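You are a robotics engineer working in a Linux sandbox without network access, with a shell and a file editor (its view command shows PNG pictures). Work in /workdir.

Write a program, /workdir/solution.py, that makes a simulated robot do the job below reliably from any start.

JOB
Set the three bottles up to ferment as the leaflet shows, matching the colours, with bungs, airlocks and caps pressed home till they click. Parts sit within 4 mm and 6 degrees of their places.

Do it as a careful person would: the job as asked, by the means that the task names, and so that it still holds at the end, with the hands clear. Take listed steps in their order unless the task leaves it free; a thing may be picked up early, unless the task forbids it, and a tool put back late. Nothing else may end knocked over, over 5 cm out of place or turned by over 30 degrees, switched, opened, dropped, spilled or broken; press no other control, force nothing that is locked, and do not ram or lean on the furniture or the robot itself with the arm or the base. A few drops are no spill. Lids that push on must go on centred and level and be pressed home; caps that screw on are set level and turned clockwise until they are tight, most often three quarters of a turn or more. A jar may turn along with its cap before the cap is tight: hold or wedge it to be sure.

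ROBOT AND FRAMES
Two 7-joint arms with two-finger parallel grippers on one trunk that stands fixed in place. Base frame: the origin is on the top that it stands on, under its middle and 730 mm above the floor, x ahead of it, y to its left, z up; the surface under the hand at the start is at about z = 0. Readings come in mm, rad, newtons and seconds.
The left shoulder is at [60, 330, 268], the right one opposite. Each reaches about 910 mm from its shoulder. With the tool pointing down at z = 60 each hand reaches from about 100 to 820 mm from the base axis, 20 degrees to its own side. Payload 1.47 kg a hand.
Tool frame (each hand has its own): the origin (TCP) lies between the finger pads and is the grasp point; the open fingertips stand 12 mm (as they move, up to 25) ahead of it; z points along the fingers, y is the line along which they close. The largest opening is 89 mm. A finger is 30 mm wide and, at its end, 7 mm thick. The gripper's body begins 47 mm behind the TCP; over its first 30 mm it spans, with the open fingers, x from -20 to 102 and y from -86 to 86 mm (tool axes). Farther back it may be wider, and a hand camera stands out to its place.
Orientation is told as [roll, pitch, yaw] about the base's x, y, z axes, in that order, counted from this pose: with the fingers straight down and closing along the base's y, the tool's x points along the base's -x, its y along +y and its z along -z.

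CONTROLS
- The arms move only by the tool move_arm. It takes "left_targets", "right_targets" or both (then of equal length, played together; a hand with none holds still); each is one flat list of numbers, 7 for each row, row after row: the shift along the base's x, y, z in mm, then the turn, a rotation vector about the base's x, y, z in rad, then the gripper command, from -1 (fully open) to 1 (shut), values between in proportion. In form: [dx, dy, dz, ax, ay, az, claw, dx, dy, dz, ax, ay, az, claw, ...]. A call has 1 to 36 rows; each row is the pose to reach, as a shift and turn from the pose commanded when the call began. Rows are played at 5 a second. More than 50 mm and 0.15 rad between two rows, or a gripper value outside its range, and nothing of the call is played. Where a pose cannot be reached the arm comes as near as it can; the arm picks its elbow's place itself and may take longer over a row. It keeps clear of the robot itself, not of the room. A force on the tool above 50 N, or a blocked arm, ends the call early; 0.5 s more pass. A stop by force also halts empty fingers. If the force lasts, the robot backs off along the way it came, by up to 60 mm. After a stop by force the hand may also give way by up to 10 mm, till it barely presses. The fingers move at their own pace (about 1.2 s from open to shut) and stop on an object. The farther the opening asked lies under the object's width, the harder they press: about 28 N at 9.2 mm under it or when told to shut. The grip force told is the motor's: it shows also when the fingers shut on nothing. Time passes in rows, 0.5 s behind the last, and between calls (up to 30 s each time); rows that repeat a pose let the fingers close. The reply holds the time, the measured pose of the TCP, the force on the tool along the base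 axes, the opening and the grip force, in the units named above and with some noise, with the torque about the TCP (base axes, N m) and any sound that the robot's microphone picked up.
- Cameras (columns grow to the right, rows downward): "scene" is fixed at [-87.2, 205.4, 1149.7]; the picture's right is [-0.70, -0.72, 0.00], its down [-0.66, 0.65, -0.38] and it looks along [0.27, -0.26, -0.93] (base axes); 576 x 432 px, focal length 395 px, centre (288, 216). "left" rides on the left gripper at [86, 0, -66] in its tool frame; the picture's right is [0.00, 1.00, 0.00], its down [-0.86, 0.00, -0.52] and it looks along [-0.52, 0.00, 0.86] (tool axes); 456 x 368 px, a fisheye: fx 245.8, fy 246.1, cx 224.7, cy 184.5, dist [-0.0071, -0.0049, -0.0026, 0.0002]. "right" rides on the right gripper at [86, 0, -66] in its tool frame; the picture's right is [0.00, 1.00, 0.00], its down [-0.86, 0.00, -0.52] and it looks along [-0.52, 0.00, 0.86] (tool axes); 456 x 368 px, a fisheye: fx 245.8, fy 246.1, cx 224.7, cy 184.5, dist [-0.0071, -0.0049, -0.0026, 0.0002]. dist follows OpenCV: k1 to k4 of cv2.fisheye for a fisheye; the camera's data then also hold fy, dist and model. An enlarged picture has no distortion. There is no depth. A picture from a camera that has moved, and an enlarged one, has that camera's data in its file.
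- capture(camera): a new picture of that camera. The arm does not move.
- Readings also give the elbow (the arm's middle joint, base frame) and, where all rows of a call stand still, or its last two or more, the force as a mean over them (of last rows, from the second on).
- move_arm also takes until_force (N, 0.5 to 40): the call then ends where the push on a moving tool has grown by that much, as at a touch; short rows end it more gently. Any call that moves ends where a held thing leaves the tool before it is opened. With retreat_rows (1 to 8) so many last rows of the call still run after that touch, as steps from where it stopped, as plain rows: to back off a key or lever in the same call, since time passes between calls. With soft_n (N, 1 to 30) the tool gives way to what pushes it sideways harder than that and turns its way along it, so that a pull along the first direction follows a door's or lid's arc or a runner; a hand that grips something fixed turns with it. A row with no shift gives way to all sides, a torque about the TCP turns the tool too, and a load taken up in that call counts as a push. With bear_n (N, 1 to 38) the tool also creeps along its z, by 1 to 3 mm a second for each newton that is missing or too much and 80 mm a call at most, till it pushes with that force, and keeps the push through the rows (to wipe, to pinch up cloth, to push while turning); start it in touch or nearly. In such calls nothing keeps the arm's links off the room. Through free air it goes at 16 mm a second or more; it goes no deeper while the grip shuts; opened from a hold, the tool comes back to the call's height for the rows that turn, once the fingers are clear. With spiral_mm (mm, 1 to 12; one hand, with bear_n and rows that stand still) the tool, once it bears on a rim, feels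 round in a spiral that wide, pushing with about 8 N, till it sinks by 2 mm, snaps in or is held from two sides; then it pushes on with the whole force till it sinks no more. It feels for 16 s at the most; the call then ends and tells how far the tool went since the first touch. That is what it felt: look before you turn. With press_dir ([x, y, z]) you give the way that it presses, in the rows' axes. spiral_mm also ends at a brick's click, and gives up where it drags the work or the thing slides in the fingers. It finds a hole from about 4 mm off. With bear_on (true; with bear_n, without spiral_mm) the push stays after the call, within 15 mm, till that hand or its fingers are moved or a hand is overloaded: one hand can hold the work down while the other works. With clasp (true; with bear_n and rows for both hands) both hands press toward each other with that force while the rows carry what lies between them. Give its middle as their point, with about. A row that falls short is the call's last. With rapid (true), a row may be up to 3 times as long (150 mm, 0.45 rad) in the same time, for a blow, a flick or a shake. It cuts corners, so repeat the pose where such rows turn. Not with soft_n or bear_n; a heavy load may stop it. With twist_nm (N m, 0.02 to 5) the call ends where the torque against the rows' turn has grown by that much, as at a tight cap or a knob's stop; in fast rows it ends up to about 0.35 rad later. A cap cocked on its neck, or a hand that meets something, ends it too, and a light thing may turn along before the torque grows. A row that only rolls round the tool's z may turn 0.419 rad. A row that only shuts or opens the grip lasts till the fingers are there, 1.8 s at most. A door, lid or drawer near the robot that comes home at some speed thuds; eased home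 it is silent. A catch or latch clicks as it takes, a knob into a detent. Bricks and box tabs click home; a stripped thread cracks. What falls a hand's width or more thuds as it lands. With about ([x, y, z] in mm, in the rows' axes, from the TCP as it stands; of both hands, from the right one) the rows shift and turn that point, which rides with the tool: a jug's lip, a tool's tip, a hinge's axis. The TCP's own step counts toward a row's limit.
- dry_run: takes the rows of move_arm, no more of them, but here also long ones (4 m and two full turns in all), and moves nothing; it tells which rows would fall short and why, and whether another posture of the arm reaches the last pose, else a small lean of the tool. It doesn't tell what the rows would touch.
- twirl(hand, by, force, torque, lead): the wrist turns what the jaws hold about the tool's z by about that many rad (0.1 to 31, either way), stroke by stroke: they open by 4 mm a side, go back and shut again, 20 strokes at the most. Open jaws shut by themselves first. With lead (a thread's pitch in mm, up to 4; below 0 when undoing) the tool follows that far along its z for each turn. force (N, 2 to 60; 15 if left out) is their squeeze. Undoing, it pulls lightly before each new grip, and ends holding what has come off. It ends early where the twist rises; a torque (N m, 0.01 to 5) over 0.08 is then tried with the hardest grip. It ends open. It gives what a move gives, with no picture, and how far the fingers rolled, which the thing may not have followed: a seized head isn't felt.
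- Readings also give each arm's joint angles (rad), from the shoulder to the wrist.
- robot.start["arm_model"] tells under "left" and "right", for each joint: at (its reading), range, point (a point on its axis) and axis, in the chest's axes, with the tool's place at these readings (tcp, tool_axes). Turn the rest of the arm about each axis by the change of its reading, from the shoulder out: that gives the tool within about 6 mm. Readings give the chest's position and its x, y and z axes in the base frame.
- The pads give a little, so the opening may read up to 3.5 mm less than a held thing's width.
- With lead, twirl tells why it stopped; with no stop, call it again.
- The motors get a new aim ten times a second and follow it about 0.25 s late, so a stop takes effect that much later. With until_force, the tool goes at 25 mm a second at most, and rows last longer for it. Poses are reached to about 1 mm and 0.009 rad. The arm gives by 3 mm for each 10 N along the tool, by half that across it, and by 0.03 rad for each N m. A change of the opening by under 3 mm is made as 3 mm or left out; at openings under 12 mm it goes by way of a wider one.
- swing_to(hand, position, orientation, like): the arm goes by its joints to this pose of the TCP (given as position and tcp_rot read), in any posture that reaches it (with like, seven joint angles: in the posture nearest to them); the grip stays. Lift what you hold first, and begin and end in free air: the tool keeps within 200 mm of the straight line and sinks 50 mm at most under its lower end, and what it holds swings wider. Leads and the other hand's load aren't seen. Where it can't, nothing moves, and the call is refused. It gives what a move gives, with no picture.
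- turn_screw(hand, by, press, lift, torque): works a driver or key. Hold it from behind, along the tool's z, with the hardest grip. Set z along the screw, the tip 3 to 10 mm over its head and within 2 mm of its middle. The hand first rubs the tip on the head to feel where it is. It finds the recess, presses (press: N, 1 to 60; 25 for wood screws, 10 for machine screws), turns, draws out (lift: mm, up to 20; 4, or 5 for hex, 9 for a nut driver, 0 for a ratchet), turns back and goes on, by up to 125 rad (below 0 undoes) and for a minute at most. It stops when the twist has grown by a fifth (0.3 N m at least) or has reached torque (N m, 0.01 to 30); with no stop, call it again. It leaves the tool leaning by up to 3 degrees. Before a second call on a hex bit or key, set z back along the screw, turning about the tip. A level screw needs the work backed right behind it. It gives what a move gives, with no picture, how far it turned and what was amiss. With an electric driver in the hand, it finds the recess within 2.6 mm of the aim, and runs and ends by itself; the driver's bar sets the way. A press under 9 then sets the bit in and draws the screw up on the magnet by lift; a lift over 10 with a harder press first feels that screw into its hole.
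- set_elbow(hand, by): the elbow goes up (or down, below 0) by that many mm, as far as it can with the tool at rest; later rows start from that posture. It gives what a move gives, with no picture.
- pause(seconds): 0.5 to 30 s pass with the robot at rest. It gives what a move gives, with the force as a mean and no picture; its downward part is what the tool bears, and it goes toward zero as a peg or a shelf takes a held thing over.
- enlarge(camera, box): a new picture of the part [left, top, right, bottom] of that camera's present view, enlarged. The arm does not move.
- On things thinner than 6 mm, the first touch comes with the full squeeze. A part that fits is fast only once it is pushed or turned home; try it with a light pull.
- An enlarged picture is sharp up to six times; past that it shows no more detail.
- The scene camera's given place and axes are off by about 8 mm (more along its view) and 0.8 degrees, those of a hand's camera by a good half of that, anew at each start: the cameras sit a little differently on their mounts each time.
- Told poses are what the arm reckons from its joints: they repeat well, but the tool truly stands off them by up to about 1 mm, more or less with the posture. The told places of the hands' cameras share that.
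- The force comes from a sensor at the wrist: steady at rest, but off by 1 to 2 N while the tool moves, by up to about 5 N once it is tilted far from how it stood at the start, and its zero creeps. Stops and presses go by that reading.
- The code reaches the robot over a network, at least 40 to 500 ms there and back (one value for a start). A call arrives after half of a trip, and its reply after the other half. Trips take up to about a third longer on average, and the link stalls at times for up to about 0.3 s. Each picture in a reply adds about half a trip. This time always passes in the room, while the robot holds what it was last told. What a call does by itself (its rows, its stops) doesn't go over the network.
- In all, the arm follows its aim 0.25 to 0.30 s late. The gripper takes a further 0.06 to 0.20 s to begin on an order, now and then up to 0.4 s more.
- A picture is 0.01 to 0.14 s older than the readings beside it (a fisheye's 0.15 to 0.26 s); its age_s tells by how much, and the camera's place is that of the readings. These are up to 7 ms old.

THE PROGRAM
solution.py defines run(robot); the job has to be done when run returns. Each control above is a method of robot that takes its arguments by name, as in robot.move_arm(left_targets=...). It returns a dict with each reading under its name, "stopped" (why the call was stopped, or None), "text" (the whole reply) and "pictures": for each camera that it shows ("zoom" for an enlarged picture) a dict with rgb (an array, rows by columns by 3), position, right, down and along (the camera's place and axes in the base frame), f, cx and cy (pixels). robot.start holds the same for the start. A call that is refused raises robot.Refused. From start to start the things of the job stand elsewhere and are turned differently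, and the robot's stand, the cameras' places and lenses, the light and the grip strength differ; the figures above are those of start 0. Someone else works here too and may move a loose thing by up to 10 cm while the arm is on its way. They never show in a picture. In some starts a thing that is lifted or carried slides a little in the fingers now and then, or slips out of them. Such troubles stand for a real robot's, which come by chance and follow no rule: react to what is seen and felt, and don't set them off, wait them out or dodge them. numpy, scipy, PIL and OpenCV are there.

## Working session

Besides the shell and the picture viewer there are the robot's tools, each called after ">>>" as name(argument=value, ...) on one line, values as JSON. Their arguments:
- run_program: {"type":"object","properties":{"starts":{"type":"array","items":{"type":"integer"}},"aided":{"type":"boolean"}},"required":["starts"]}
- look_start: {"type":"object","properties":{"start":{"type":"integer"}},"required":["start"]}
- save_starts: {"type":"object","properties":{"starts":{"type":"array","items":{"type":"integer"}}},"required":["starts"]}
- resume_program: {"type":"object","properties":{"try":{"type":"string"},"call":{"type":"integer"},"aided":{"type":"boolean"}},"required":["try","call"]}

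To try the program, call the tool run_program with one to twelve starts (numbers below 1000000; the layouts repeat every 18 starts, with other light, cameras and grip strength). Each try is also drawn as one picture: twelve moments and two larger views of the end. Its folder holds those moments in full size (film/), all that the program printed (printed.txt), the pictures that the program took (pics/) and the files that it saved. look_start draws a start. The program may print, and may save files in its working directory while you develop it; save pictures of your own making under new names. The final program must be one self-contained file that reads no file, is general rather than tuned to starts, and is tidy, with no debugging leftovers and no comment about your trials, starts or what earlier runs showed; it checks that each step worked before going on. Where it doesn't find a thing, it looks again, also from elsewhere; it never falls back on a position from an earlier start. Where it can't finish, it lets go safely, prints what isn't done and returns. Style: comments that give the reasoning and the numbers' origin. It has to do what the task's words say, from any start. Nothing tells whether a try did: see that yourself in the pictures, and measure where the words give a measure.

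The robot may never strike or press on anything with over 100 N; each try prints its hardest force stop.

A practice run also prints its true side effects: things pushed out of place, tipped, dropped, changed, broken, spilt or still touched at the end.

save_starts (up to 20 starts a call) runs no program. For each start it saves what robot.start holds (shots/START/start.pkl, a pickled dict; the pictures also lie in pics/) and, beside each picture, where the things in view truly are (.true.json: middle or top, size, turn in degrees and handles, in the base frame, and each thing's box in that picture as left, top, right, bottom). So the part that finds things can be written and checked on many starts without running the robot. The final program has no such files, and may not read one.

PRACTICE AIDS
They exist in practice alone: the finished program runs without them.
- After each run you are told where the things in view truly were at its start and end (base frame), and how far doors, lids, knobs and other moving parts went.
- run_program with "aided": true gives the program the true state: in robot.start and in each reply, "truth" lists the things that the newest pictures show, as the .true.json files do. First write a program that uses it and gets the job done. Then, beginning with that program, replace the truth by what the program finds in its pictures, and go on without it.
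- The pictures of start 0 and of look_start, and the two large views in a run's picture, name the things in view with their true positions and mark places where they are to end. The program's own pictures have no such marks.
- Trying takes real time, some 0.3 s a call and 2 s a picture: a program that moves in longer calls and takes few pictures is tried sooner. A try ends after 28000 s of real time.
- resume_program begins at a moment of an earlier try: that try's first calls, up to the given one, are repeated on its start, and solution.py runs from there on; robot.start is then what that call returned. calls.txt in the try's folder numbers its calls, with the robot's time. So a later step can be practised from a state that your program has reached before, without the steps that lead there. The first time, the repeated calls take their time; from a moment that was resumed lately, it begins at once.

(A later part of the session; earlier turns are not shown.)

```bash
cd /workdir; cat src/e_world.py src/f_find.py
```

```text
# ---------------------------------------------------------------------------- clearance

# Room beyond the margins of the balls: what a swing needs, as its path is only known to a
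# few mm, what it should have, and beyond what more is of no use.
ENOUGH, AMPLE, ROOMY = 6.0, 15.0, 30.0
JOINT_WEIGHTS = np.array([1, 1, 1, 0.8, 0.5, 0.5, 0.25])  # by how far each joint moves the hand


@dataclass
class Box:
    centre: np.ndarray
    half: tuple
    axes: np.ndarray = field(default_factory=lambda: np.eye(3))

    def distance(self, points):
        out = np.abs((points - self.centre) @ self.axes) - self.half
        deepest = np.maximum(np.maximum(out[..., 0], out[..., 1]), out[..., 2])
        return length(np.maximum(out, 0)) + np.minimum(deepest, 0)


@dataclass
class Drum:
    """A cylinder, or with a bore a tube."""
    centre: np.ndarray
    axis: np.ndarray
    radius: float
    half: float
    bore: float = -np.inf

    def distance(self, points):
        offset = points - self.centre
        along = offset @ self.axis
        out = np.sqrt(np.maximum(length(offset) ** 2 - along ** 2, 0))
        out, along = np.maximum(out - self.radius, self.bore - out), np.abs(along) - self.half
        past_edge = (out > 0) & (along > 0)
        return np.where(past_edge, np.sqrt(out ** 2 + along ** 2), np.maximum(out, along))


@dataclass
class Ball:
    centre: np.ndarray
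    radius: float

    def distance(self, points):
        return length(points - self.centre) - self.radius


def column(place, radius, low, high, bore=-np.inf):
    return Drum(np.append(place[:2], (low + high) / 2), UP, radius, (high - low) / 2, bore)


def slab(top):
    """Everything under a height."""
    return Box(UP * (top - 500), (5000, 5000, 500))


def drums_of(parts):
    return [Drum(part.at((low + high) / 2), part.axis, radius, (high - low) / 2)
            for part in parts for radius, low, high in part.kind.drums]


def clearance(balls, obstacles):
    """For each pose of an array (pose, ball, 5), the least room beyond the wanted margins."""
    room = np.full(len(balls), ROOMY)
    for first in range(0, balls.shape[1], 26):  # neighbours are ruled out together
        bunch = balls[:, first:first + 26]
        centres, need = bunch[..., :3], bunch[..., 3] + bunch[..., 4]
        middle = centres.mean(1)
        extent = (length(centres - middle[:, None]) + need).max(1)
        for obstacle in obstacles:
            near = obstacle.distance(middle) - extent < room
            if near.any():
                room[near] = np.minimum(room[near],
                                        (obstacle.distance(centres[near]) - need[near]).min(1))
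    return room


def robot_obstacles(arm, other, posture):
    """What of the robot is in an arm's way: mast, feet, and the other arm in this posture."""
    out = [Box(np.array([-30, 0, 75]), (75, 50, 75)), Box(np.array([-75, 0, 450]), (75, 40, 450))]
    for foot in (arm.chain.foot, other.chain.foot):
        out += [column(foot, 64, 0, 12), column(foot, 53, 0, 315)]
    hand = carried(np.array([(0, 0, -30, 90, 0), (70, 0, -75, 45, 0), (0, 0, -130, 65, 0),
                             (0, 0, -210, 50, 0)]), *other.chain.forward(posture[None])[:2])
    links = other.chain.link_balls(posture[None])
    return out + [Ball(ball[:3], ball[3] + 10) for ball in np.hstack([hand, links])[0]]


def arm_balls(chain, q, balls):
    """The hand, given as balls, and the links at some postures: (posture, ball, 5)."""
    position, axes, _, _ = chain.forward(q)
    links = chain.link_balls(q)[:, 9:]  # from the elbow on: the rest rises from the foot
    return np.hstack([carried(balls, position, axes), links])


def polar_of(chain, q):
    """A posture as radius, bearing, height, heading against the bearing, and tilt."""
    position, axes = (a[0] for a in chain.forward(q[None])[:2])
    offset = position - chain.foot
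    heading, tilt = heading_and_tilt(axes)
    bearing = heading_of(offset)
    return np.array([np.hypot(*offset[:2]), bearing, offset[2], wrap(heading - bearing), tilt])


def solve_polar(chain, rows):
    radius, bearing, height, heading, tilt = np.atleast_2d(rows).T
    position = chain.foot + level(bearing) * radius[:, None] + np.outer(height, UP)
    return chain.solve(position, tool_axes(bearing + heading, tilt))


class Journey:
    """The search for postures that take an arm to a goal posture clear of obstacles."""

    def __init__(self, arm, goal, obstacles):
        self.chain, self.load, self.start, self.goal = arm.chain, arm.load, arm.posture, goal
        self.balls = hand_balls(max(arm.opening, arm.asked_opening))
        if arm.load:
            self.balls = np.vstack([self.balls, arm.load.balls(5)])
        ends = np.array([self.start, goal])
        self.polar = [polar_of(self.chain, q) for q in ends]
        self.poses = list(zip(*self.chain.forward(ends)[:2]))
        # An open bottle is kept upright, unless it is just being stood up.
        self.liquid = (arm.load is not None and arm.load.kind in BOTTLES
                       and all((axes @ arm.load.axis)[2] > 0.9 for _, axes in self.poses))
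        at_ends = arm_balls(self.chain, ends, self.balls)
        rooms = [(obstacle, clearance(at_ends, [obstacle])) for obstacle in obstacles]
        self.near = [(obstacle, room) for obstacle, room in rooms if room.min() < AMPLE + 2]
        self.far = [obstacle for obstacle, room in rooms if room.min() >= AMPLE + 2]

    def room(self, *stops):
        """The least room on the swings through these postures.

        A thing that is near at an end doesn't count while it recedes by 1 in 10 from there.
        """
        passed = np.vstack([np.linspace(a, b, int(np.abs(b - a).max() / 0.05) + 2)
                            for a, b in zip(stops, stops[1:])])
        position, axes, _, _ = self.chain.forward(passed)
        if self.liquid and (axes @ self.load.axis)[:, 2].min() < np.cos(20 * DEGREE):
            return -np.inf
        away = np.array([length((position - there)[:, :2]) + 100 * length(turn_between(its, axes))
                         for there, its in self.poses])
        swept = arm_balls(self.chain, passed, self.balls)
        least = clearance(swept, self.far).min()
        for obstacle, at_ends in self.near:
            room = clearance(swept, [obstacle])
            least = room[room < (at_ends[:, None] - 2 + 0.1 * away).min(0)].min(initial=least)
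        return least

    def plain_ways(self):
        """Ways round the arm's own foot, ever higher and nearer to it.

        The heading never passes 180 degrees against the bearing, where the last joint ends.
        """
        ways = [[]]
        for height, farthest in ((0, 900), (330, 560), (400, 520), (470, 470), (540, 400)):
            for keep in (1,) if self.liquid else (1, 0):
                raised = [np.array([np.clip(r, 240, farthest), bearing, max(z, height),
                                    np.clip(heading, -2.6, 2.6), tilt * keep])
                          for r, bearing, z, heading, tilt in self.polar]
                ways += [raised[:1], raised[1:], raised]
        for way in ways:
            rows = []
            for a, b in zip(self.polar[:1] + way, way + self.polar[1:]):
                # Short legs stay near the straight line, and keep a bottle in a tilted hand level.
                rolls = abs(b[3] - a[3]) * (self.liquid and max(abs(a[4]), abs(b[4])) > 0.1)
                legs = int(max(abs(b[1] - a[1]) / 0.9, rolls / 0.8)) + 1
                rows += list(np.linspace(a, b, legs + 1)[1:])
            stops, valid = solve_polar(self.chain, rows)
            if valid[:-1].all():
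                yield [*stops[:-1], self.goal]

    def winding_way(self, count=900):
        """Grow a tree from each end toward random postures till the two meet (RRT-connect)."""
        random = np.random.default_rng(0)
        shares = np.clip(random.uniform(-0.7, 1.7, (count, 5)), 0, 1)
        shares[::2] = shares[::2, :1]
        spread = np.array([90, 0.2, 0, 0.4, 0 if self.liquid else 0.15])
        rows = (self.polar[0] + shares * (self.polar[1] - self.polar[0])
                + random.uniform(0, 1, (count, 1)) * random.normal(0, spread, (count, 5)))
        rows[:, 2] += random.uniform(0, 1, count) * np.maximum(480 - rows[:, 2], 60)
        aims, valid = solve_polar(self.chain, rows)
        trees = [[[self.start]], [[self.goal]]]  # each branch is its postures from the root on
        for turn_number, aim in enumerate(aims[valid]):
            for tree in trees[::1 if turn_number % 2 else -1]:
                branch = min(tree, key=lambda branch: length((branch[-1] - aim) * JOINT_WEIGHTS))
                steps = int(np.abs((aim - branch[-1]) * JOINT_WEIGHTS).max() / 0.15) + 1
                grown = len(tree)
                for q in np.linspace(branch[-1], aim, steps + 1)[1:]:
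                    if self.room(branch[-1], q) < ENOUGH:
                        break
                    branch = branch + [q]
                    tree.append(branch)
                if len(tree) == grown:
                    break
                aim = branch[-1]
                if all(np.allclose(other[-1][-1], aim) for other in trees):
                    return self.shortened(trees[0][-1] + trees[1][-1][::-1])
        return None

    def shortened(self, stops):
        """The way without its start, and without the stops that one swing can pass over."""
        way = stops[:1]
        while len(stops) > 1:
            reach = next((k for k in range(len(stops) - 1, 1, -1)
                          if abs(stops[k][0] - stops[0][0]) < 0.9
                          and self.room(stops[0], stops[k]) >= ENOUGH), 1)
            stops = stops[reach:]
            way.append(stops[0])
        return way[1:]

    def way(self):
        """The first plain way with ample room, else the best with enough, else a winding one."""
        best, best_room = None, ENOUGH
        for stops in self.plain_ways():
            room = self.room(self.start, *stops)
            if room >= AMPLE:
                return stops
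            if room > best_room:
                best, best_room = stops, room
        return best or self.winding_way()


# ---------------------------------------------------------------------------- finding

CELL = 3.0  # of the plan views, which cover all of the top that a hand can reach
PLAN_X, PLAN_Y = np.arange(-30, 800, CELL), np.arange(-780, 810, CELL)


def plane(xs, ys, height):
    x, y = np.meshgrid(xs, ys, indexing="ij")
    return np.dstack([x, y, np.full(x.shape, float(height))])


def stencil(reach, height=0):
    """The points of a square patch of a plan view round (0, 0)."""
    offsets = np.arange(-int(reach / CELL), int(reach / CELL) + 1) * CELL
    return plane(offsets, offsets, height)


def mean_under(image, mask):
    return cv2.filter2D(image, -1, np.float32(mask / mask.sum()))


def best_cell(score, height=0.0):
    i, j = np.unravel_index(score.argmax(), score.shape)
    return score[i, j], np.array([PLAN_X[i], PLAN_Y[j], height])


class Plans:
    """Plan views: the mean of a cue over all pictures at each point of a level plane.

    A point inside a thing has the thing's colour from every side; a point that only lies
    before or behind it in one picture has not. Pixels of known things have no say.
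    """

    def __init__(self, views):
        self.views, self.sights, self.maps = views, {}, {}

    def __call__(self, cue, height):
        height = 4 * round(height / 4)
        if height not in self.sights:
            points, self.sights[height] = plane(PLAN_X, PLAN_Y, height), []
            for view in self.views:
                # Beyond 55 degrees from the vertical too much stands in the way.
                steep = np.linalg.norm((points - view.eye)[..., :2], axis=2) < 1.4 * view.eye[2]
                pixels = view.project(points[steep])
                shown = view.shows(points[steep], pixels, 1000)
                steep[steep] = shown
                self.sights[height].append((steep, np.float16(pixels[shown])))
        if (cue, height) not in self.maps:
            total, count = np.zeros((2, len(PLAN_X), len(PLAN_Y)), np.float32)
            for view, (shown, pixels) in zip(self.views, self.sights[height]):
                total[shown] += sample(view.cue(cue), pixels)
                count += shown
            self.maps[cue, height] = total / (count + 0.3)
        return self.maps[cue, height]


def find_rings(plans):
    """The three rings, as the best row of their colours at the tray's pitch."""
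    band = np.abs(np.linalg.norm(stencil(45), axis=2) - 35) < 5
    purple, yellow, green = (mean_under(plans(colour, TRAY_TOP + 20), band) for colour in COLOURS)
    rows = []
    for step in level(np.arange(0, 360, 2) * DEGREE) * RING_PITCH:
        cells = np.round(step[:2] / CELL).astype(int)
        row = np.roll(purple, cells, (0, 1)) * yellow * np.roll(green, -cells, (0, 1))
        rows.append((*best_cell(row, TRAY_TOP + 1), step))
    score, middle, step = max(rows, key=lambda row: row[0])
    if score < 0.1 ** 3:
        raise Mishap("the tray's rings are not to be seen")
    return [Part(kind, middle + step * k) for kind, k in zip(RINGS, (-1, 0, 1))]


def find_rectangle(image, half, headings, counted, allowed=1):
    """Middle and axes of the rectangle whose border stands out best in a plan view."""
    points, found = stencil(np.hypot(*half) + 15), []
    for heading in headings * DEGREE:
        axes = turn(UP * heading)
        distance = Box(np.zeros(3), (*half, 100), axes).distance(points)
        border = (np.abs(distance) < 12) & counted(points @ axes)
        inner, outer = (mean_under(image, border & side) for side in (distance < 0, distance > 0))
        found.append((*best_cell((inner - outer) * allowed), axes))
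    return max(found, key=lambda f: f[0])


class Bench:
    """What stands fixed: the top with its walls, the tray, the rack and the leaflet."""

    def __init__(self, rings, feet):
        self.rings, self.feet = rings, feet
        self.middle = rings[1].origin * [1, 1, 0]
        self.axes = turn(UP * (heading_of(rings[0].origin - rings[2].origin) - np.pi / 2))
        self.socket = Part(SOCKET, self.on_tray(0, -171, SOCKET_TOP))
        self.tray = Box(self.on_tray(0, -16, 9), (55, 180, 9), self.axes)
        # The tray is screwed to the top, whose far edge meets a wall; a second wall stands
        # 170 beyond its right edge.
        self.top = Box(self.middle + [-45, 0, 0], (445, 700, 500))
        self.walls = [Box(self.middle + [900, 0, 0], (500, 3000, 3000)),
                      Box(self.middle + [0, -1370, 0], (3000, 500, 3000))]
        self.rack, self.pegs, self.leaflet = None, [], []

    def on_tray(self, *offset):
        return self.middle + self.axes @ offset

    def find_leaflet(self, plans):
        """An A3 board that leans back by 30 degrees on a base 193 deep; its foot shows."""
        ahead = plane(PLAN_X, PLAN_Y, 0)[..., 0] - self.middle[0]
        score, middle, axes = find_rectangle(plans("light", 8), (96, 210), np.arange(-30, 31, 1.5),
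                                             lambda points: points[..., 0] < -60,
                                             (ahead > 165) & (ahead < 340))
        if score < 0.15:
            raise Mishap("the leaflet is not to be seen")
        lean = turn([0, 30 * DEGREE, 0])
        board = Part(LEAFLET, middle + axes @ [-96, 0, 7], axes @ lean[:, 2])
        board, _ = fit(board, plans.views, (8, 15, 0), (0, 0, 0.03), (24, 16, 8, 4, 2))
        axes = turn(UP * heading_of(board.axis))
        middle = board.origin + axes @ [96, 0, -7]
        self.leaflet = [Box(board.middle + axes @ lean @ [3, 0, 0], (4, 211, 150), axes @ lean),
                        Box(middle + UP * 4, (97, 211, 4), axes),
                        Box(middle + axes @ [45, 0, 100], (50, 200, 100), axes)]

    def find_rack(self, plans):
        """A board 220 by 70 by 12 with four pegs, 26 wide and 38 high, at a pitch of 60."""
        image = plans("wood", 12) * (self.tray.distance(plane(PLAN_X, PLAN_Y, 12)) > 3)
        score, middle, axes = find_rectangle(image, (35, 110), np.arange(-90, 90, 2),
                                             lambda points: True)
        if score < 0.25:
            raise Mishap("the rack is not to be seen")
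        self.rack = Box(middle + UP * 6, (36, 111, 6), axes)
        self.pegs = [middle + axes[:, 1] * y + UP * 12 for y in (-90, -30, 30, 90)]

    def free(self, points):
        """Which points of the top a loose part's middle can be over.

        Behind the arms' white feet nothing can be seen or reached.
        """
        taken = [self.leaflet[1], Box(np.array([-30, 0, 0]), (60, 40, 9)),
                 *(column(foot, 62, -9, 9) for foot in self.feet),
                 *(Box(foot - [100, 0, 0], (100, 75, 9)) for foot in self.feet)]
        clear = np.all([thing.distance(points) > 8 for thing in taken], 0)
        return clear & (self.top.distance(points) < -15)

    def floor(self, point):
        """The height of what a thing at this place would stand on."""
        for board in (self.tray, self.rack):
            if board.distance(np.append(point[:2], board.centre[2])) < 0:
                return 2 * board.centre[2]
        return 0.0

    def obstacles(self):
        return [slab(0), *self.walls, *self.leaflet, self.tray, self.rack,
                *drums_of([self.socket]),
                *(column(ring.origin, 38, 0, TRAY_TOP + 26, 32) for ring in self.rings),
                *(column(peg, 14, 0, 38) for peg in self.pegs)]


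def resting(kind, axis, floor):
    """A part with this axis whose middle is over (0, 0) and that rests on this height."""
    shape = kind.shape
    height = shape.length / 2 if abs(axis[2]) > 0.5 else shape.radius
    return Part(kind, UP * (floor + height) - axis * shape.length / 2, axis)


def likeness(plans, part):
    """For each cell, how well the plan views show such a part there, and bare ground round it."""
    low, high = part.kind.showy
    showy = [drum for drum, (_, start, end) in zip(drums_of([part]), part.kind.drums)
             if start < high and end > low]
    heights = {round(part.at(low + share * (high - low))[2]) for share in (0.25, 0.5, 0.75)}
    scores = []
    for height in heights:
        points = stencil(part.kind.shape.radius + abs(part.axis[:2]).max() * 80 + 15, height)
        distance = np.min([drum.distance(points) for drum in showy], 0)
        image = plans(part.kind.cue, height)
        scores.append(mean_under(image, distance < max(-2.5, distance.min() + 1))
                      - 0.7 * mean_under(image, (distance > 5) & (distance < 13)))
    return np.mean(scores, 0)


def measure(part, views, bench, reaches=(4, 2, 1)):
    """Fit a roughly known part. Gives it, and the share of its outline that is seen.

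    A picture tells a distance poorly, so a lying part counts as flat on its ground unless
    it fits clearly better leaning on something.
    """
    cue = "clear" if part.kind is AIRLOCK else None  # on bare ground, its outermost edge counts
    if stands(part):
        return fit(part, views, (5, 5, 0.3), 0, reaches, cue)
    flat = resting(part.kind, unit(part.axis * [1, 1, 0]), bench.floor(part.middle))
    flat = flat.moved(part.middle * [1, 1, 0])
    flat, support = fit(flat, views, (5, 5, 0.3), (0, 0, 0.2), reaches, cue)
    leaning, better = fit(part, views, (5, 5, 3), (0.1, 0.1, 0.2), reaches, cue)
    ground = min(bench.floor(leaning.at(end)) for end in (0, part.kind.shape.length))
    if better > support + 0.08 and leaning.heights[0] > ground - 3:
        return leaning, better
    return flat, support


def nearest_views(views, part, count):
    """The views that show most of the part largest."""
    points = part.balls(0)[:, :3]

    def worth(view):
        shown = view.shows(points, view.project(points)).mean()
        return shown ** 2 * view.focal[0] / np.linalg.norm(view.eye - part.middle)
    return sorted(views, key=worth, reverse=True)[:count]


def resting_ways(kind):
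    """Groups of ways in which a part may rest; of each group the likeliest is tried at a place."""
    for floor in (0, 12) if kind is THERMOMETER else (0, TRAY_TOP):
        yield [resting(kind, UP, floor)]
        if kind.family in ("bung", "airlock"):
            yield [resting(kind, -UP, floor)]
        headings = np.arange(0, 360, 10 if kind in SLENDER else 20 if kind in BOTTLES else 45)
        yield [resting(kind, axis, floor) for axis in level(headings * DEGREE)]


def find_parts(plans, bench, kind, count, known, missed):
    """Up to count parts of a kind, the surest first.

    The colour tells where to try, and the outline what is there. Less trust goes to a find
    like one that was missed before, when it was looked for from near.
    """
    groups = []
    for group in resting_ways(kind):
        scores = np.array([likeness(plans, part) for part in group])
        groups.append((group, scores.max(0), scores.argmax(0)))
    points = plane(PLAN_X, PLAN_Y, 0)
    free, found = bench.free(points), []
    for _ in range(count + 5):
        score, place = best_cell(np.max([scores for _, scores, _ in groups], 0) * free)
        if score < 0.15 or sum(trust > 0.55 for trust, _ in found) >= count:
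            break
        near, trials = free & (length(points - place) < 20), []
        for group, scores, which in groups:
            own_score, own_place = best_cell(scores * near)
            if own_score > 0.6 * score:
                trials.append(group[which.flat[(scores * near).argmax()]].moved(own_place))
        part, trust = recognise(trials, plans.views, bench, missed)
        if not any(overlap(part, other) for other in [*known, *(part for _, part in found)]):
            found.append((trust, part))
            flat = part.moved(-UP * part.middle[2])
            free &= np.min([drum.distance(points) for drum in drums_of([flat])], 0) > 6
        free &= length(points - place) > 12
    found.sort(key=lambda f: -f[0])
    least = 0.2 if kind.rim == "glass" else 0.3  # from afar, much of a glass outline is lost
    return [part for trust, part in found[:count] if trust > least]


def confirm(part, views, bench, reaches):
    """Measure a part anew near its last place. Tells whether it is there."""
    found, support = measure(part, views, bench, reaches)
    if support > 0.4:
        part.take_pose(found)
    return support > 0.4


def flipped(part):
    """The part the other way round; one that lies keeps its thickest stretch in place."""
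    _, low, high = max(part.kind.drums, key=lambda drum: drum[0] * (drum[2] - drum[1]))
    origin = part.at(part.kind.shape.length if stands(part) else low + high)
    return replace(part, origin=origin, axis=-part.axis)


def looks_hollow(part, view):
    """Whether the top end of a float or cap is its open one; None if that is not in view.

    Beyond the even slope of glare, the light on a closed face varies by up to 6 %, and
    that in a bore by 13 % or more.
    """
    shape = part.kind.shape
    radius, angle = grid(np.linspace(0.2, 0.78, 8) * shape.radius, np.arange(0, 360, 15) * DEGREE)
    face = level(angle) * radius[:, None]
    points = part.at(shape.length) + face @ axes_round(part.axis).T
    pixels = view.project(points)
    shown = view.shows(points, pixels)
    if shown.mean() < 0.7 or unit(view.eye - points[0]) @ part.axis < 0.3:
        return None
    light, terms = sample(view.image, pixels[shown]).sum(1), face[shown] + UP
    rest = light - terms @ np.linalg.lstsq(terms, light, rcond=None)[0]
    return rest.std() > 0.09 * light.mean()


def recognise(trials, views, bench, missed=()):
    """The best of some guesses at a part, measured, and the trust in it.

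    A part that fits only fairly is also tried in the other ways in which it may rest, and a
    long one further along its axis, where its flanks would fit just as well.
    """
    def rated(trial):
        part, support = measure(trial, nearest_views(views, trial, 5), bench)
        return part, support * plausibility(part, bench, missed)

    part, trust = max(map(rated, trials), key=lambda found: found[1])
    others = []
    if part.kind in (*SLENDER, *BOTTLES) and not stands(part):
        others = [way.moved(way.axis * shift) for way in (part, flipped(part))
                  for shift in ((-20, -10, 0, 10, 20) if 0.2 < trust < 0.7 else (0,))]
    elif part.kind in (*BUNGS, *HOLLOW) and 0.2 < trust < 0.75:
        others = [resting(part.kind, axis, bench.floor(part.middle)).moved(part.middle * [1, 1, 0])
                  for axis in (UP, -UP, *level(np.arange(0, 360, 30) * DEGREE))]
    other, better = max(map(rated, others), key=lambda found: found[1], default=(None, 0))
    return (other, better) if better > trust + 0.03 else (part, trust)


def plausibility(part, bench, missed):
    """Less than 1 for a part that would be in the air or in a board, or has fallen over.

    It is 0 off the free top, and for a slender part that would stand by itself.
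    """
    floor = bench.floor(part.middle)
    unsupported = part.kind in SLENDER and part.axis[2] > 0.95 and floor == 0
    if unsupported or not bench.free(part.middle * [1, 1, 0]):
        return 0
    aloft = not -5 < part.heights[0] - floor < (20 if part.kind in SLENDER else 4)
    fallen = part.axis[2] < (-0.5 if part.kind is AIRLOCK else 0.9)
    misses = sum(other.kind is part.kind and length(other.middle - part.middle) < 12
                 and other.axis @ part.axis > 0.8 for other in missed)
    return (0.7 if aloft else 1) * (0.85 if fallen else 1) * 0.75 ** misses


def overlap(a, b):
    """Whether two parts lie in each other by more than the error of a first sight."""
    return clearance(a.balls(-9)[None], drums_of([b]))[0] < 0
```

```bash
cd /workdir; cat src/g_plan.py
```

```text
# ---------------------------------------------------------------------------- grasps

NOTCH = 15 * DEGREE  # the step of the headings and tilts that are tried
GAP = 4.5            # between a pad and the part, as the fingers pass it
EASY, FAIR = 11, 15  # costs of a move: one beyond FAIR is worth a detour


@dataclass(eq=False)
class Hold:
    """A way to have a part between the pads."""
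    part: Part      # in the tool frame
    contact: float  # the place on its axis that is gripped
    lean: float     # the tool's tilt while the part is upright, or at any time if held endwise
    width: float
    cost: float

    @property
    def endwise(self):
        return abs(self.part.axis[1]) > 0.5

    @property
    def blind(self):
        """Whether the camera is so near the part's axis that the part would hide its seat."""
        aside = length(np.cross(CAMERA - self.part.origin, self.part.axis))
        overhang = 9 if self.part.kind is CAP else 0  # only a cap is wider than its seat
        return aside < self.part.kind.shape.radius + 5 + overhang


@dataclass(eq=False)
class Stance:
    """A pose of the hand at a part, which it comes to and leaves straight from above."""
    hold: Hold
    heading: float
    rise: float
    posture: np.ndarray  # at the upper end
    cost: float

    def pose_at(self, part):
        position, axes = poses_at(part, [self.hold], np.array([self.heading]))
        return position[0], axes[0]


@lru_cache(None)
def holds_of(kind, cramped):
    """Holds in which only the pads touch.

    For cramped places (1) there are also those near a pad's edge, and for the worst (2) the
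    same with the tilts in between.
    """
    holds = []
    edges = product((0, -8, 8), (0, 3)) if cramped else [(0, 0)]
    grips = enumerate(kind.grips if cramped else kind.grips[:2])
    leans = (np.arange(-12, 12) + 0.5 * (cramped == 2)) * NOTCH
    for (aside, short), (rank, (radius, contact, past)), lean in product(edges, grips, leans):
        axis = np.array([np.sin(lean), 0, -np.cos(lean)])
        point = np.array([aside, 0, fingertip(2 * radius) - past + short])
        part = Part(kind, point - axis * contact, axis)
        if clearance(hand_balls(2 * radius + 3.2)[None], drums_of([part]))[0] >= 0:
            cost = 0.5 * rank + abs(aside) / 8 + short / 2 + 3 * (radius < 5)
            holds.append(Hold(part, contact, lean, 2 * radius, cost))
    if cramped == 1 and kind is AIRLOCK:  # one that lies along something is taken by its ends
        size = kind.shape.length
        for sign, aside, tilt in product((-1, 1), (0, -7, 7), np.arange(-2, 3) * NOTCH):
            origin = np.array([aside, -sign * size / 2, fingertip(size) - 7])
            part = Part(kind, origin, np.array([0.0, sign, 0.0]))
            holds.append(Hold(part, size / 2, tilt, size, 5 + abs(aside) / 7))
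    return holds


def stands(part):
    return abs(part.axis[2]) > np.cos(10 * DEGREE)


def poses_at(part, holds, headings):
    """The tool's poses that give these holds. A lying part sets the heading, but for its sign."""
    lean, sideways = np.array([(hold.lean, hold.part.axis[1]) for hold in holds]).T
    slope = 0.0 if part.axis[2] > 0 else np.pi
    if not stands(part):
        own = heading_of(part.axis)
        sign = np.where(np.cos(headings - own) > 0, 1, -1)
        headings = own + np.where(sideways, sideways * np.pi / 2, (sign < 0) * np.pi)
        slope = np.where(sideways, 0, sign * np.arccos(part.axis[2]))
    axes = tool_axes(headings, wrap(lean - slope))
    contact = np.array([hold.contact for hold in holds])[:, None]
    gripped = np.array([hold.part.at(hold.contact) for hold in holds])
    return part.at(contact) - (axes @ gripped[..., None])[..., 0], axes


def hand_room(position, axes, width, obstacles):
    """The room of the fingers over the top, of the fingers beside things, and of the rest.

    The first obstacle is the top. The tips reach lowest once they have closed.
    """
    closed = carried(finger_balls(width), position, axes)
    fingers = np.hstack([closed, carried(finger_balls(width + 2 * GAP), position, axes)])
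    return np.array([clearance(closed, obstacles[:1]), clearance(fingers, obstacles[1:]),
                     clearance(carried(HAND_BODY, position, axes), obstacles)])


def stances(arm, part, holds, obstacles, clear_height):
    """The best stance for each hold that the arm can take; the tips come from clear_height."""
    if stands(part):
        headings = np.arange(24) * NOTCH
        holds = [hold for hold in holds if -hold.part.axis[2] * part.axis[2] > 0.4]
    else:
        headings = heading_of(part.axis) + np.array([0, np.pi])
        holds = [hold for hold in holds if not hold.endwise or abs(part.axis[2]) < 0.15]
        if part.kind in BOTTLES:  # held level by its neck, it would swing down
            holds = [hold for hold in holds if hold.width > 60]
    if not holds:
        return {}
    index, heading = grid(np.arange(len(holds)), headings)
    position, axes = poses_at(part, [holds[i] for i in index], heading)
    tilt = np.abs(heading_and_tilt(axes)[1])
    width = np.array([hold.width for hold in holds])[index]
    rise = np.maximum(clear_height - position[:, 2] - axes[:, 2, 2] * 22 + 15 * np.sin(tilt), 30)
    # The wrist lies 258 behind the TCP and reaches 645 from the shoulder.
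    stretch = length(position - 258 * axes[..., 2] - arm.chain.shoulder)
    cost = np.where((tilt < 65 * DEGREE) & (stretch < 645), 2 * tilt ** 2 + 2 * tilt, np.inf)
    near = [obstacles[0]] + [o for o in obstacles[1:] if o.distance(part.middle) < 420]
    now = np.flatnonzero(cost < np.inf)
    floor, fingers, body = hand_room(position[now], axes[now], width[now], near)
    fits = (floor > 0.7) & (fingers > 0) & (body > 0)
    cost[now] += np.where(fits, 4 / (1 + np.abs(fingers)) + 12 / (3 + np.abs(body)), np.inf)
    now = np.flatnonzero(cost < np.inf)
    if not len(now):
        return {}
    upper, valid = arm.chain.solve(position[now] + np.outer(rise[now], UP), axes[now])
    q, room, strain, hand = upper, ROOMY, 0, finger_balls(width[now] + 2 * GAP)
    for share in (1, 0.6, 0.3, 0.1, 0):
        there = position[now] + np.outer(rise[now] * share, UP)
        q, reached = arm.chain.follow(q, there, axes[now])
        valid &= reached
        for balls in (HAND_BODY, hand) if share else ():
            valid &= clearance(carried(balls, there, axes[now]), near) >= 0
        room = np.minimum(room, clearance(arm.chain.link_balls(q)[:, 9:], obstacles))
        strain = np.maximum(strain, arm.chain.strain(q))
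    strain = strain + 0.1 * np.abs(upper - arm.posture).max(1)  # between equals, the nearest
    cost[now] += np.where(valid & (room > 0), 10 / (5 + np.abs(room)) + strain, np.inf)
    best = {}
    for i, posture in zip(now, upper):
        hold = holds[index[i]]
        if cost[i] < (best[hold].cost if hold in best else np.inf):
            best[hold] = Stance(hold, heading[i], rise[i], posture, cost[i])
    return best


@dataclass(eq=False)
class Move:
    """One part taken from where it is to a target."""
    arm: Arm
    part: Part
    target: Part
    pick: Stance
    place: Stance
    penalty: float = 0.0  # for moves like it that did not work

    def resembles(self, other):
        return (self.arm is other.arm and self.part.kind is other.part.kind
                and length(self.part.middle - other.part.middle) < 20
                and abs(self.pick.hold.lean - other.pick.hold.lean) < 1.5 * NOTCH
                and np.cos(self.pick.heading - other.pick.heading) > 0.8)

    @property
    def cost(self):
        """A seat is found best with an upright hand; an airlock that lay needs 45 degrees."""
        hold, usual = self.pick.hold, (45 if self.part.kind is AIRLOCK else 15) * DEGREE
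        to_seat = self.target.axis[2] > 0.9 and self.target.origin[2] >= TRAY_TOP
        slant = max(0, abs(hold.lean) - usual) / NOTCH * to_seat
        return hold.cost + self.pick.cost + self.place.cost + 3 * slant + self.penalty


def cheapest(moves):
    return min(filter(None, moves), key=lambda move: move.cost, default=None)


class Scene:
    """What is where, and which move is to be made next."""

    def __init__(self, arms, bench):
        self.arms, self.bench = arms, bench
        self.loose = []
        self.stacks = [[], [], [], []]  # in the three rings, and in the socket
        # The leaflet's steps, each as its kinds and the stacks that they go to.
        self.steps = [list(zip(kinds, range(3)))
                      for kinds in (BOTTLES, BUNGS, [AIRLOCK] * 3, [FLOAT] * 3, [CAP] * 3)]
        self.steps.append([(THERMOMETER, 3)])
        self.failed = []  # moves that did not work, each with its penalty
        self.missed = []  # parts that were not where they had been seen
        self.memo = {}

    def undone(self):
        """What is left of the steps."""
        left = [[(kind, i) for kind, i in step if all(p.kind is not kind for p in self.stacks[i])]
                for step in self.steps]
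        return [step for step in left if step]

    def unpressed(self):
        return [part for part in sum(self.stacks, [])
                if SEATS[part.kind.family].clicks and not part.pressed]

    def seat_of(self, i):
        """The thing that takes the next part of a stack."""
        below = [part for part in self.stacks[i] if part.kind is not FLOAT]
        return below[-1] if below else [*self.bench.rings, self.bench.socket][i]

    def target(self, kind, i, height=None):
        height = SEATS[kind.family].release if height is None else height
        return Part(kind, np.append(self.seat_of(i).origin[:2], height))

    def parts(self):
        return self.loose + sum(self.stacks, [])

    def parts_before(self, kind):
        """The stacks as they will be when a kind's last part is due."""
        parts = []
        for step in self.steps:
            parts += [self.target(k, i, SEATS[k.family].home) for k, i in step]
            if step[0][0].family == kind.family:
                return parts[:-len(step)] if len(step) == 1 else parts
        return parts

    def obstacles(self, arm, parts, other_posture=None):
        other = next(a for a in self.arms if a is not arm)
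        posture = other.parked if other_posture is None else other_posture
        return self.bench.obstacles() + drums_of(parts) + robot_obstacles(arm, other, posture)

    def stances(self, arm, part, cramped, parts, clear_height):
        key = (arm.name, part.kind, *part.origin, *part.axis, cramped, tuple(parts), clear_height)
        if key not in self.memo:
            self.memo[key] = stances(arm, part, holds_of(part.kind, cramped),
                                     self.obstacles(arm, parts), clear_height)
        return self.memo[key]

    def hover_height(self, part):
        """Where the tips wait till the place has been looked at: over any thing set there."""
        tallest = max(other.heights[1] for other in [part, *self.loose]
                      if other is part or other.kind is not THERMOMETER)
        return round(max(tallest + 25, part.heights[1] + 48, 100))

    def picks(self, arm, part, cramped, parts):
        return self.stances(arm, part, cramped, parts, self.hover_height(part))

    def can_pick(self, part, parts):
        parts = [other for other in parts if other is not part]
        return any(self.picks(arm, part, cramped, parts)
                   for cramped, arm in product(range(3), self.arms))

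    def move(self, part, target, parts, entry=0.0):
        """The best way to take a part to a target among these parts, or None."""
        parts = [other for other in parts if other is not part]
        clear_height = round(max(entry, target.heights[0] + 20) + 40 + target.kind.shape.length)
        moves = []
        for cramped, good_enough in enumerate((EASY, FAIR, np.inf)):
            for arm in self.arms:
                picks = self.picks(arm, part, cramped, parts)
                places = picks and self.stances(arm, target, cramped, parts, clear_height)
                moves += [Move(arm, part, target, picks[hold], places[hold])
                          for hold in picks if hold in places and not (entry and hold.blind)]
            for move in moves:
                move.penalty = sum(cost for other, cost in self.failed if move.resembles(other))
            if any(move.cost < good_enough for move in moves):
                break
        return cheapest(moves)

    def move_home(self, part, i, parts):
        return self.move(part, self.target(part.kind, i), parts, SEATS[part.kind.family].entry)

    def free_spots(self, part, near):
        """Places on the bare top with room for the hand, those near a point first."""
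        x, y = grid(np.arange(170, 620, 25), np.arange(-520, 620, 25))
        spots = np.column_stack([x, y, np.full(len(x), 25.0)])
        others = [other for other in self.loose if other is not part]
        room = np.min([o.distance(spots) for o in self.obstacles(self.arms[0], others)[1:]], 0)
        room = np.minimum(room, np.minimum(self.bench.tray.distance(spots) - 15,
                                           -self.bench.top.distance(spots) - 40))
        cost = np.linalg.norm(spots - near, axis=1) - 6 * np.minimum(room, 95)
        chosen = []
        for i in np.argsort(cost):
            if room[i] > 55 and all(np.linalg.norm(spots[i] - spot) > 70 for spot in chosen):
                chosen.append(spots[i])
        return [spot * [1, 1, 0] for spot in chosen[:10]]

    def rests(self, part, spot, turns):
        """The ways to put a part on a spot that leave so many quarter turns to be made."""
        if turns != 1 and part.kind not in SLENDER:
            return [resting(part.kind, UP if turns == 0 else -UP, 0).moved(spot)]
        foot = min((arm.chain.foot for arm in self.arms), key=lambda foot: length(foot - spot))
        return [resting(part.kind, level(heading_of(foot - spot) + twist), 0).moved(spot)
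                for twist in (0, 0.9, -0.9)]  # the lower end points away from the arm

    def move_aside(self, part, i):
        """A move to a free spot from which the part can be taken further, or None.

        A hand turns a part by a quarter turn at most. So one that has fallen over is first
        stood up, and one that stands on its head is first laid on its side.
        """
        present = [other for other in self.parts() if other is not part]
        if part.detours >= 5 or not self.can_pick(part, present):
            return None
        seat = self.seat_of(i).origin
        later = [other for other in self.parts_before(part.kind)
                 if other.kind is not part.kind or length((other.origin - seat)[:2]) > 30]
        later += [other for other in self.loose if other is not part]
        due = 0 if part.kind in SLENDER else round(angle_between(part.axis, UP) / (np.pi / 2))
        spots = self.free_spots(part, (part.middle + seat) / 2)
        for turns in range(max(due - 1, 0), due + 1):
            found = []
            for spot in spots:
                for rest in self.rests(part, spot, turns):
                    if not (first := self.move(part, rest, present)):
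                        continue
                    if turns:
                        second = cheapest(self.move(rest, onward, present)
                                          for onward in self.rests(part, spot, turns - 1))
                    else:
                        second = self.move_home(rest, i, later)
                    if second:
                        found.append((first.cost + second.cost, second.cost, first))
                if len(found) > 3 or any(onward < EASY for _, onward, _ in found):
                    break
            if found:
                return min(found, key=lambda f: f[0])[2]
        return None

    def stack_for(self, part):
        """The nearest stack that lacks such a part."""
        wanting = [i for step in self.undone() for kind, i in step if kind is part.kind]
        return min(wanting, key=lambda i: np.linalg.norm(self.seat_of(i).origin - part.origin))

    def in_the_way(self, part):
        """Whether a part lies on the tray, or the stacks would shut it in."""
        due = self.undone()[0][0][0].family
        if part.kind.family == due:
            return False
        if clearance(part.balls(3)[None], [replace(self.bench.tray, half=(36, 175, 100))])[0] < 0:
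            return True
        return not self.can_pick(part, self.parts_before(part.kind))

    def next_move(self):
        """The next move, and the stack that it leads to, which is None for a move aside."""
        step, self.memo = self.undone()[0], {}
        for part in self.loose:
            if not part.vetted and self.in_the_way(part):
                if move := self.move_aside(part, self.stack_for(part)):
                    return move, None
            part.vetted = True
        ready = [part for part in self.loose if any(part.kind is kind for kind, _ in step)]
        moves = {(part, i): self.move_home(part, i, self.parts())
                 for part in ready for kind, i in step if kind is part.kind}
        if not moves:
            self.missed.clear()  # one of those may have been right after all
            raise Mishap(f"no {step[0][0].name} is to be seen")
        # Share the parts out so that the fewest need a detour, and begin with the easiest.
        sharings = [[(part, i) for part, (_, i) in zip(order, step) if (part, i) in moves]
                    for order in permutations(ready + [None] * (len(step) - len(ready)), len(step))]

        def cost(pair):
            return moves[pair].cost if moves[pair] else 100
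        pairs = sorted(min(sharings, key=lambda s: sum(cost(p) - 200 for p in s)), key=cost)
        if cost(pairs[0]) < FAIR:
            return moves[pairs[0]], pairs[0][1]
        for part, i in pairs:
            if not part.detours and (move := self.move_aside(part, i)):
                return move, None
        if moves[pairs[0]]:
            return moves[pairs[0]], pairs[0][1]
        part, i = pairs[0]
        if move := self.move_aside(part, i):
            return move, None
        # Else its neighbours have to go, if the part can be had without them.
        neighbours = sorted((p for p in self.loose if p is not part and p.kind is not THERMOMETER),
                            key=lambda p: length(p.middle - part.middle))

        def can_be_had(gone):
            return self.can_pick(part, [other for other in self.parts() if other not in gone])
        for ranks in () if can_be_had([]) else ([0], [1], [2], [0, 1], [0, 1, 2]):
            gone = [neighbours[k] for k in ranks if k < len(neighbours)]
            for other in gone if can_be_had(gone) else ():
                if move := self.move_aside(other, self.stack_for(other)):
                    return move, None
        self.missed.append(part)  # what is out of reach may be no part at all
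        raise Mishap(f"no way was found to fetch the {part.kind.name}")
```

```bash
cd /workdir; cat src/h_look.py
```

```text
# ---------------------------------------------------------------------------- looking

# Poses round an arm's own foot as radius, bearing, height, heading and tilt (degrees), for
# the left arm; the right arm's are mirrored. The camera looks straight down at tilt 31 and
# back toward the foot at tilt 0. At 360 the hand clears everything on the top.
SURVEY = [(400, -60, 360, 0, 25), (340, -25, 370, 0, 31), (340, 5, 370, 0, 31),
          (330, 10, 370, 0, 0), (330, -20, 370, 0, 0), (350, -55, 370, 0, 0)]
OUTER_SURVEY = [(340, 40, 370, 0, 31), (330, 55, 370, 0, 0)]  # no wall stands on the left
ELSEWHERE = (40, -9, 0, 25, 0)  # added to or taken from those poses, for another look
PARKED = {"left": (380, 60, 450, 0, 0), "right": (250, 35, 480, 0, 0)}
TUCKED = (250, 5, 480, 0, 0)  # for the right arm, while the wall's place is not known


def corners_round(parts, margin):
    """The corners of a box round each ball of these parts."""
    balls = np.vstack([part.balls(margin) for part in parts])
    signs = np.column_stack(grid([-1, 1], [-1, 1], [-1, 1]))
    return (balls[:, None, :3] + signs * (0.7 * balls[:, 3] + margin)[:, None, None]).reshape(-1, 3)


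class Surveyor:
    """The two arms as carriers of cameras, and the scene that they have seen."""

    def __init__(self, robot):
        self.link = Link(robot)
        self.arms = self.left, self.right = Arm(self.link, "left"), Arm(self.link, "right")
        for arm in self.arms:
            arm.parked = self.polar_posture(arm, PARKED[arm.name])
        self.scene = None
        # Till the top has been seen: anything up to the leaflet's height, and a near wall.
        self.feared = [slab(290), Box(np.array([0, -1060, 0]), (2000, 500, 2000))]

    def other(self, arm):
        return self.right if arm is self.left else self.left

    def obstacles(self, arm, without=None):
        other = self.other(arm)
        if self.scene is None:
            return self.feared + robot_obstacles(arm, other, other.posture)
        parts = [part for part in self.scene.parts() if part is not without]
        return self.scene.obstacles(arm, parts, other.posture)

    def polar_posture(self, arm, pose):
        mirror = 1 if arm is self.left else -1
        q, _ = solve_polar(arm.chain, np.multiply(pose, [1, mirror * DEGREE, 1, DEGREE, DEGREE]))
        return q[0]

    def hover(self, arm, point, height, heading):
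        """Go over a point with the fingers down; the heading (degrees) counts from outward."""
        offset = point - arm.chain.foot
        radius = np.clip(length(offset[:2]), 260, 560)
        q, _ = solve_polar(arm.chain, [radius, heading_of(offset), height, heading * DEGREE, 0])
        self.travel(arm, q[0])

    def travel(self, arm, goal):
        if np.abs(goal - arm.posture).max() < 0.05:
            return
        stops = Journey(arm, goal, self.obstacles(arm)).way()
        if stops is None and arm.position[2] < 300:  # nothing on the top overhangs
            arm.move(arm.position + UP * 80, until_force=8)
            stops = Journey(arm, goal, self.obstacles(arm)).way()
        if stops is None:
            raise Blocked(f"the {arm.name} arm has no clear way")
        for q in stops:
            arm.swing(q)

    def take_turn(self, arm, goal):
        """One arm at a time works over the top; the other waits at its side."""
        self.travel(self.other(arm), self.other(arm).parked)
        self.travel(arm, goal)

    def robot_balls(self):
        feet = [balls_on_line(foot + UP * 25, foot + UP * 280, 50, 6) + [(*foot, 64, 4)]
                for foot in (arm.chain.foot for arm in self.arms)]
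        return np.vstack([self.left.balls(), self.right.balls(), *feet])

    def capture(self, arm):
        arm.settle()
        picture = self.link.call("capture", camera=arm.name)["pictures"][arm.name]
        return View(picture, arm, self.robot_balls())

    def enlarge(self, arm, points):
        """An enlarged picture that takes in these points."""
        arm.settle()
        whole = View(arm.camera(), arm)
        pixels = whole.project(points)
        low = np.clip(np.floor(pixels.min(0)), 0, whole.size - 40)
        high = np.clip(np.ceil(pixels.max(0)), low + 40, whole.size)
        reply = self.link.call("enlarge", camera=arm.name, box=[int(v) for v in (*low, *high)])
        return View(reply["pictures"]["zoom"], arm, self.robot_balls())

    def sweep(self, arm, shift=0):
        """Pictures of an arm's half of the top; the shift gives other points of view."""
        views = []
        for pose in SURVEY + (OUTER_SURVEY if arm is self.left else []):
            self.travel(arm, self.polar_posture(arm, np.add(pose, np.multiply(shift, ELSEWHERE))))
            views.append(self.capture(arm))
        if arm.grey is None:
            arm.grey = top_grey(views)
        for view in views:
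            view.screen([])
        return views

    def calibrate(self, arm, rings, far):
        """Turn the hand over the nearest ring at two heights: only a true mount fits all views.

        Those from afar tell the camera's turn round the tool's axis, which the others cannot.
        """
        ring = min(rings, key=lambda ring: length(ring.origin - arm.chain.foot))
        whole, close = [], []
        for height, headings in ((330, (-120, 0, 120)), (200, (150, 50, -50, -150))):
            for heading in headings:
                self.hover(arm, ring.origin, height, heading)
                whole.append(self.capture(arm))
                close.append(self.enlarge(arm, corners_round([ring], 22)))
        arm.mount, miss = fit_mount(close + far, ring)
        if miss > 0.7:  # twice what a good fit leaves
            raise Mishap(f"the {arm.name} camera could not be calibrated")
        return whole

    def first_survey(self, shift):
        """Calibrate both cameras and find what stands fixed. Gives the pictures."""
        for arm in self.arms:
            arm.move(arm.position + UP * max(0, 380 - arm.position[2]))
        self.travel(self.right, self.polar_posture(self.right, TUCKED))
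        views = self.sweep(self.left, shift)
        rings = find_rings(Plans(views))
        # Over the tray nothing is taller than a bottle; the leaflet stands behind it.
        self.feared[:1] = [slab(160), Box(rings[1].origin + [430, 0, 0], (300, 2000, 270))]
        views += self.calibrate(self.left, rings, views)
        self.travel(self.left, self.left.parked)
        far = self.sweep(self.right, shift)
        views += far + self.calibrate(self.right, rings, far)
        for view in views:
            view.remount(view.arm.mount)
            view.screen([])
        plans = Plans(views)
        rings = [fit(ring, nearest_views(views, ring, 8), (5, 5, 0))[0]
                 for ring in find_rings(plans)]
        bench = Bench(rings, [arm.chain.foot for arm in self.arms])
        bench.find_leaflet(plans)
        bench.find_rack(plans)
        self.scene = Scene(self.arms, bench)
        return views

    def survey(self, shift):
        """Look at the whole top, and take stock of the parts anew."""
        if self.scene is None:
            views = self.first_survey(shift)
        else:
            views = []
            for arm in self.arms:
                self.travel(self.other(arm), self.other(arm).parked)
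                views += self.sweep(arm, shift)
        self.take_stock(views)
        for part in self.scene.loose:
            self.tell_ends(part)

    def take_stock(self, views):
        """Find the parts that are still wanted."""
        scene, found = self.scene, []
        wanted = [kind for step in scene.undone() for kind, _ in step]
        placed = sum(scene.stacks, [])
        # Bottles come first, since they hide much; the rings have the colours of the wines.
        for kinds, alike in ((BOTTLES, scene.bench.rings),
                             ([*BUNGS, FLOAT, CAP, THERMOMETER, AIRLOCK], [])):
            for view in views:
                view.screen([part.balls(3) for part in placed + found + alike], scene.bench.leaflet)
            plans = Plans(views)
            for kind in kinds:
                if kind in wanted:
                    found += find_parts(plans, scene.bench, kind, wanted.count(kind),
                                        placed + found, scene.missed)
        scene.loose = found

    def view_end(self, part):
        """An enlarged picture of a lying part's top end, 30 degrees from overhead."""
        headings = heading_of(part.axis) + np.array([0, -30, 30]) * DEGREE
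        position = (part.middle + 150 * part.axis) * [1, 1, 0] + UP * 340
        for arm in sorted(self.arms, key=lambda arm: length(position - arm.chain.shoulder)):
            q, valid = arm.chain.solve(np.tile(position, (3, 1)), tool_axes(headings, 0))
            valid &= clearance(arm_balls(arm.chain, q, hand_balls(FULL_OPENING)),
                               self.scene.obstacles(arm, self.scene.parts())) > ENOUGH
            if valid.any() and length(position - arm.chain.shoulder) > 250:
                self.take_turn(arm, q[valid][0])
                return self.enlarge(arm, corners_round([part], 15))
        raise Blocked(f"no camera can look at the end of the {part.kind.name}")

    def tell_ends(self, part):
        """Find out which end of a lying float or cap is the open one."""
        for way in (part, flipped(part)) if part.kind in HOLLOW and not stands(part) else ():
            with suppress(Blocked):
                view = self.screened(self.view_end(way), part)
                way, trust = recognise([way], [view], self.scene.bench)
                if trust > 0.35 and (hollow := looks_hollow(way, view)) is not None:
                    part.take_pose(flipped(way) if hollow else way)
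                    return

    def screened(self, view, part):
        """The view, with all that may hide this part noted in it."""
        others = [other for other in self.scene.parts() if other is not part]
        others += [view.arm.carried()] if view.arm.load else []
        view.screen([other.balls(1) for other in others], self.scene.bench.leaflet)
        return view

    def miss(self, part):
        self.scene.missed.append(part)
        raise Mishap(f"the {part.kind.name} is not where it was")

    def review(self, arm):
        """Make sure that the loose parts near the hand are where they were seen.

        Gives the picture. A part that doesn't show well in it is looked at enlarged.
        """
        view, bench = self.capture(arm), self.scene.bench
        for part in self.scene.loose:
            points = part.balls(0)[:, :3]
            pixels = view.project(points)
            if (length((part.middle - arm.position)[:2]) < 230 and view.holds(pixels, 30).all()
                    and self.screened(view, part).shows(points, pixels).all()
                    and not confirm(part, [view], bench, (6, 3, 1.5))):
                close = self.screened(self.enlarge(arm, corners_round([part], 15)), part)
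                if not confirm(part, [close], bench, (8, 4, 2)):
                    self.miss(part)
        return view
```

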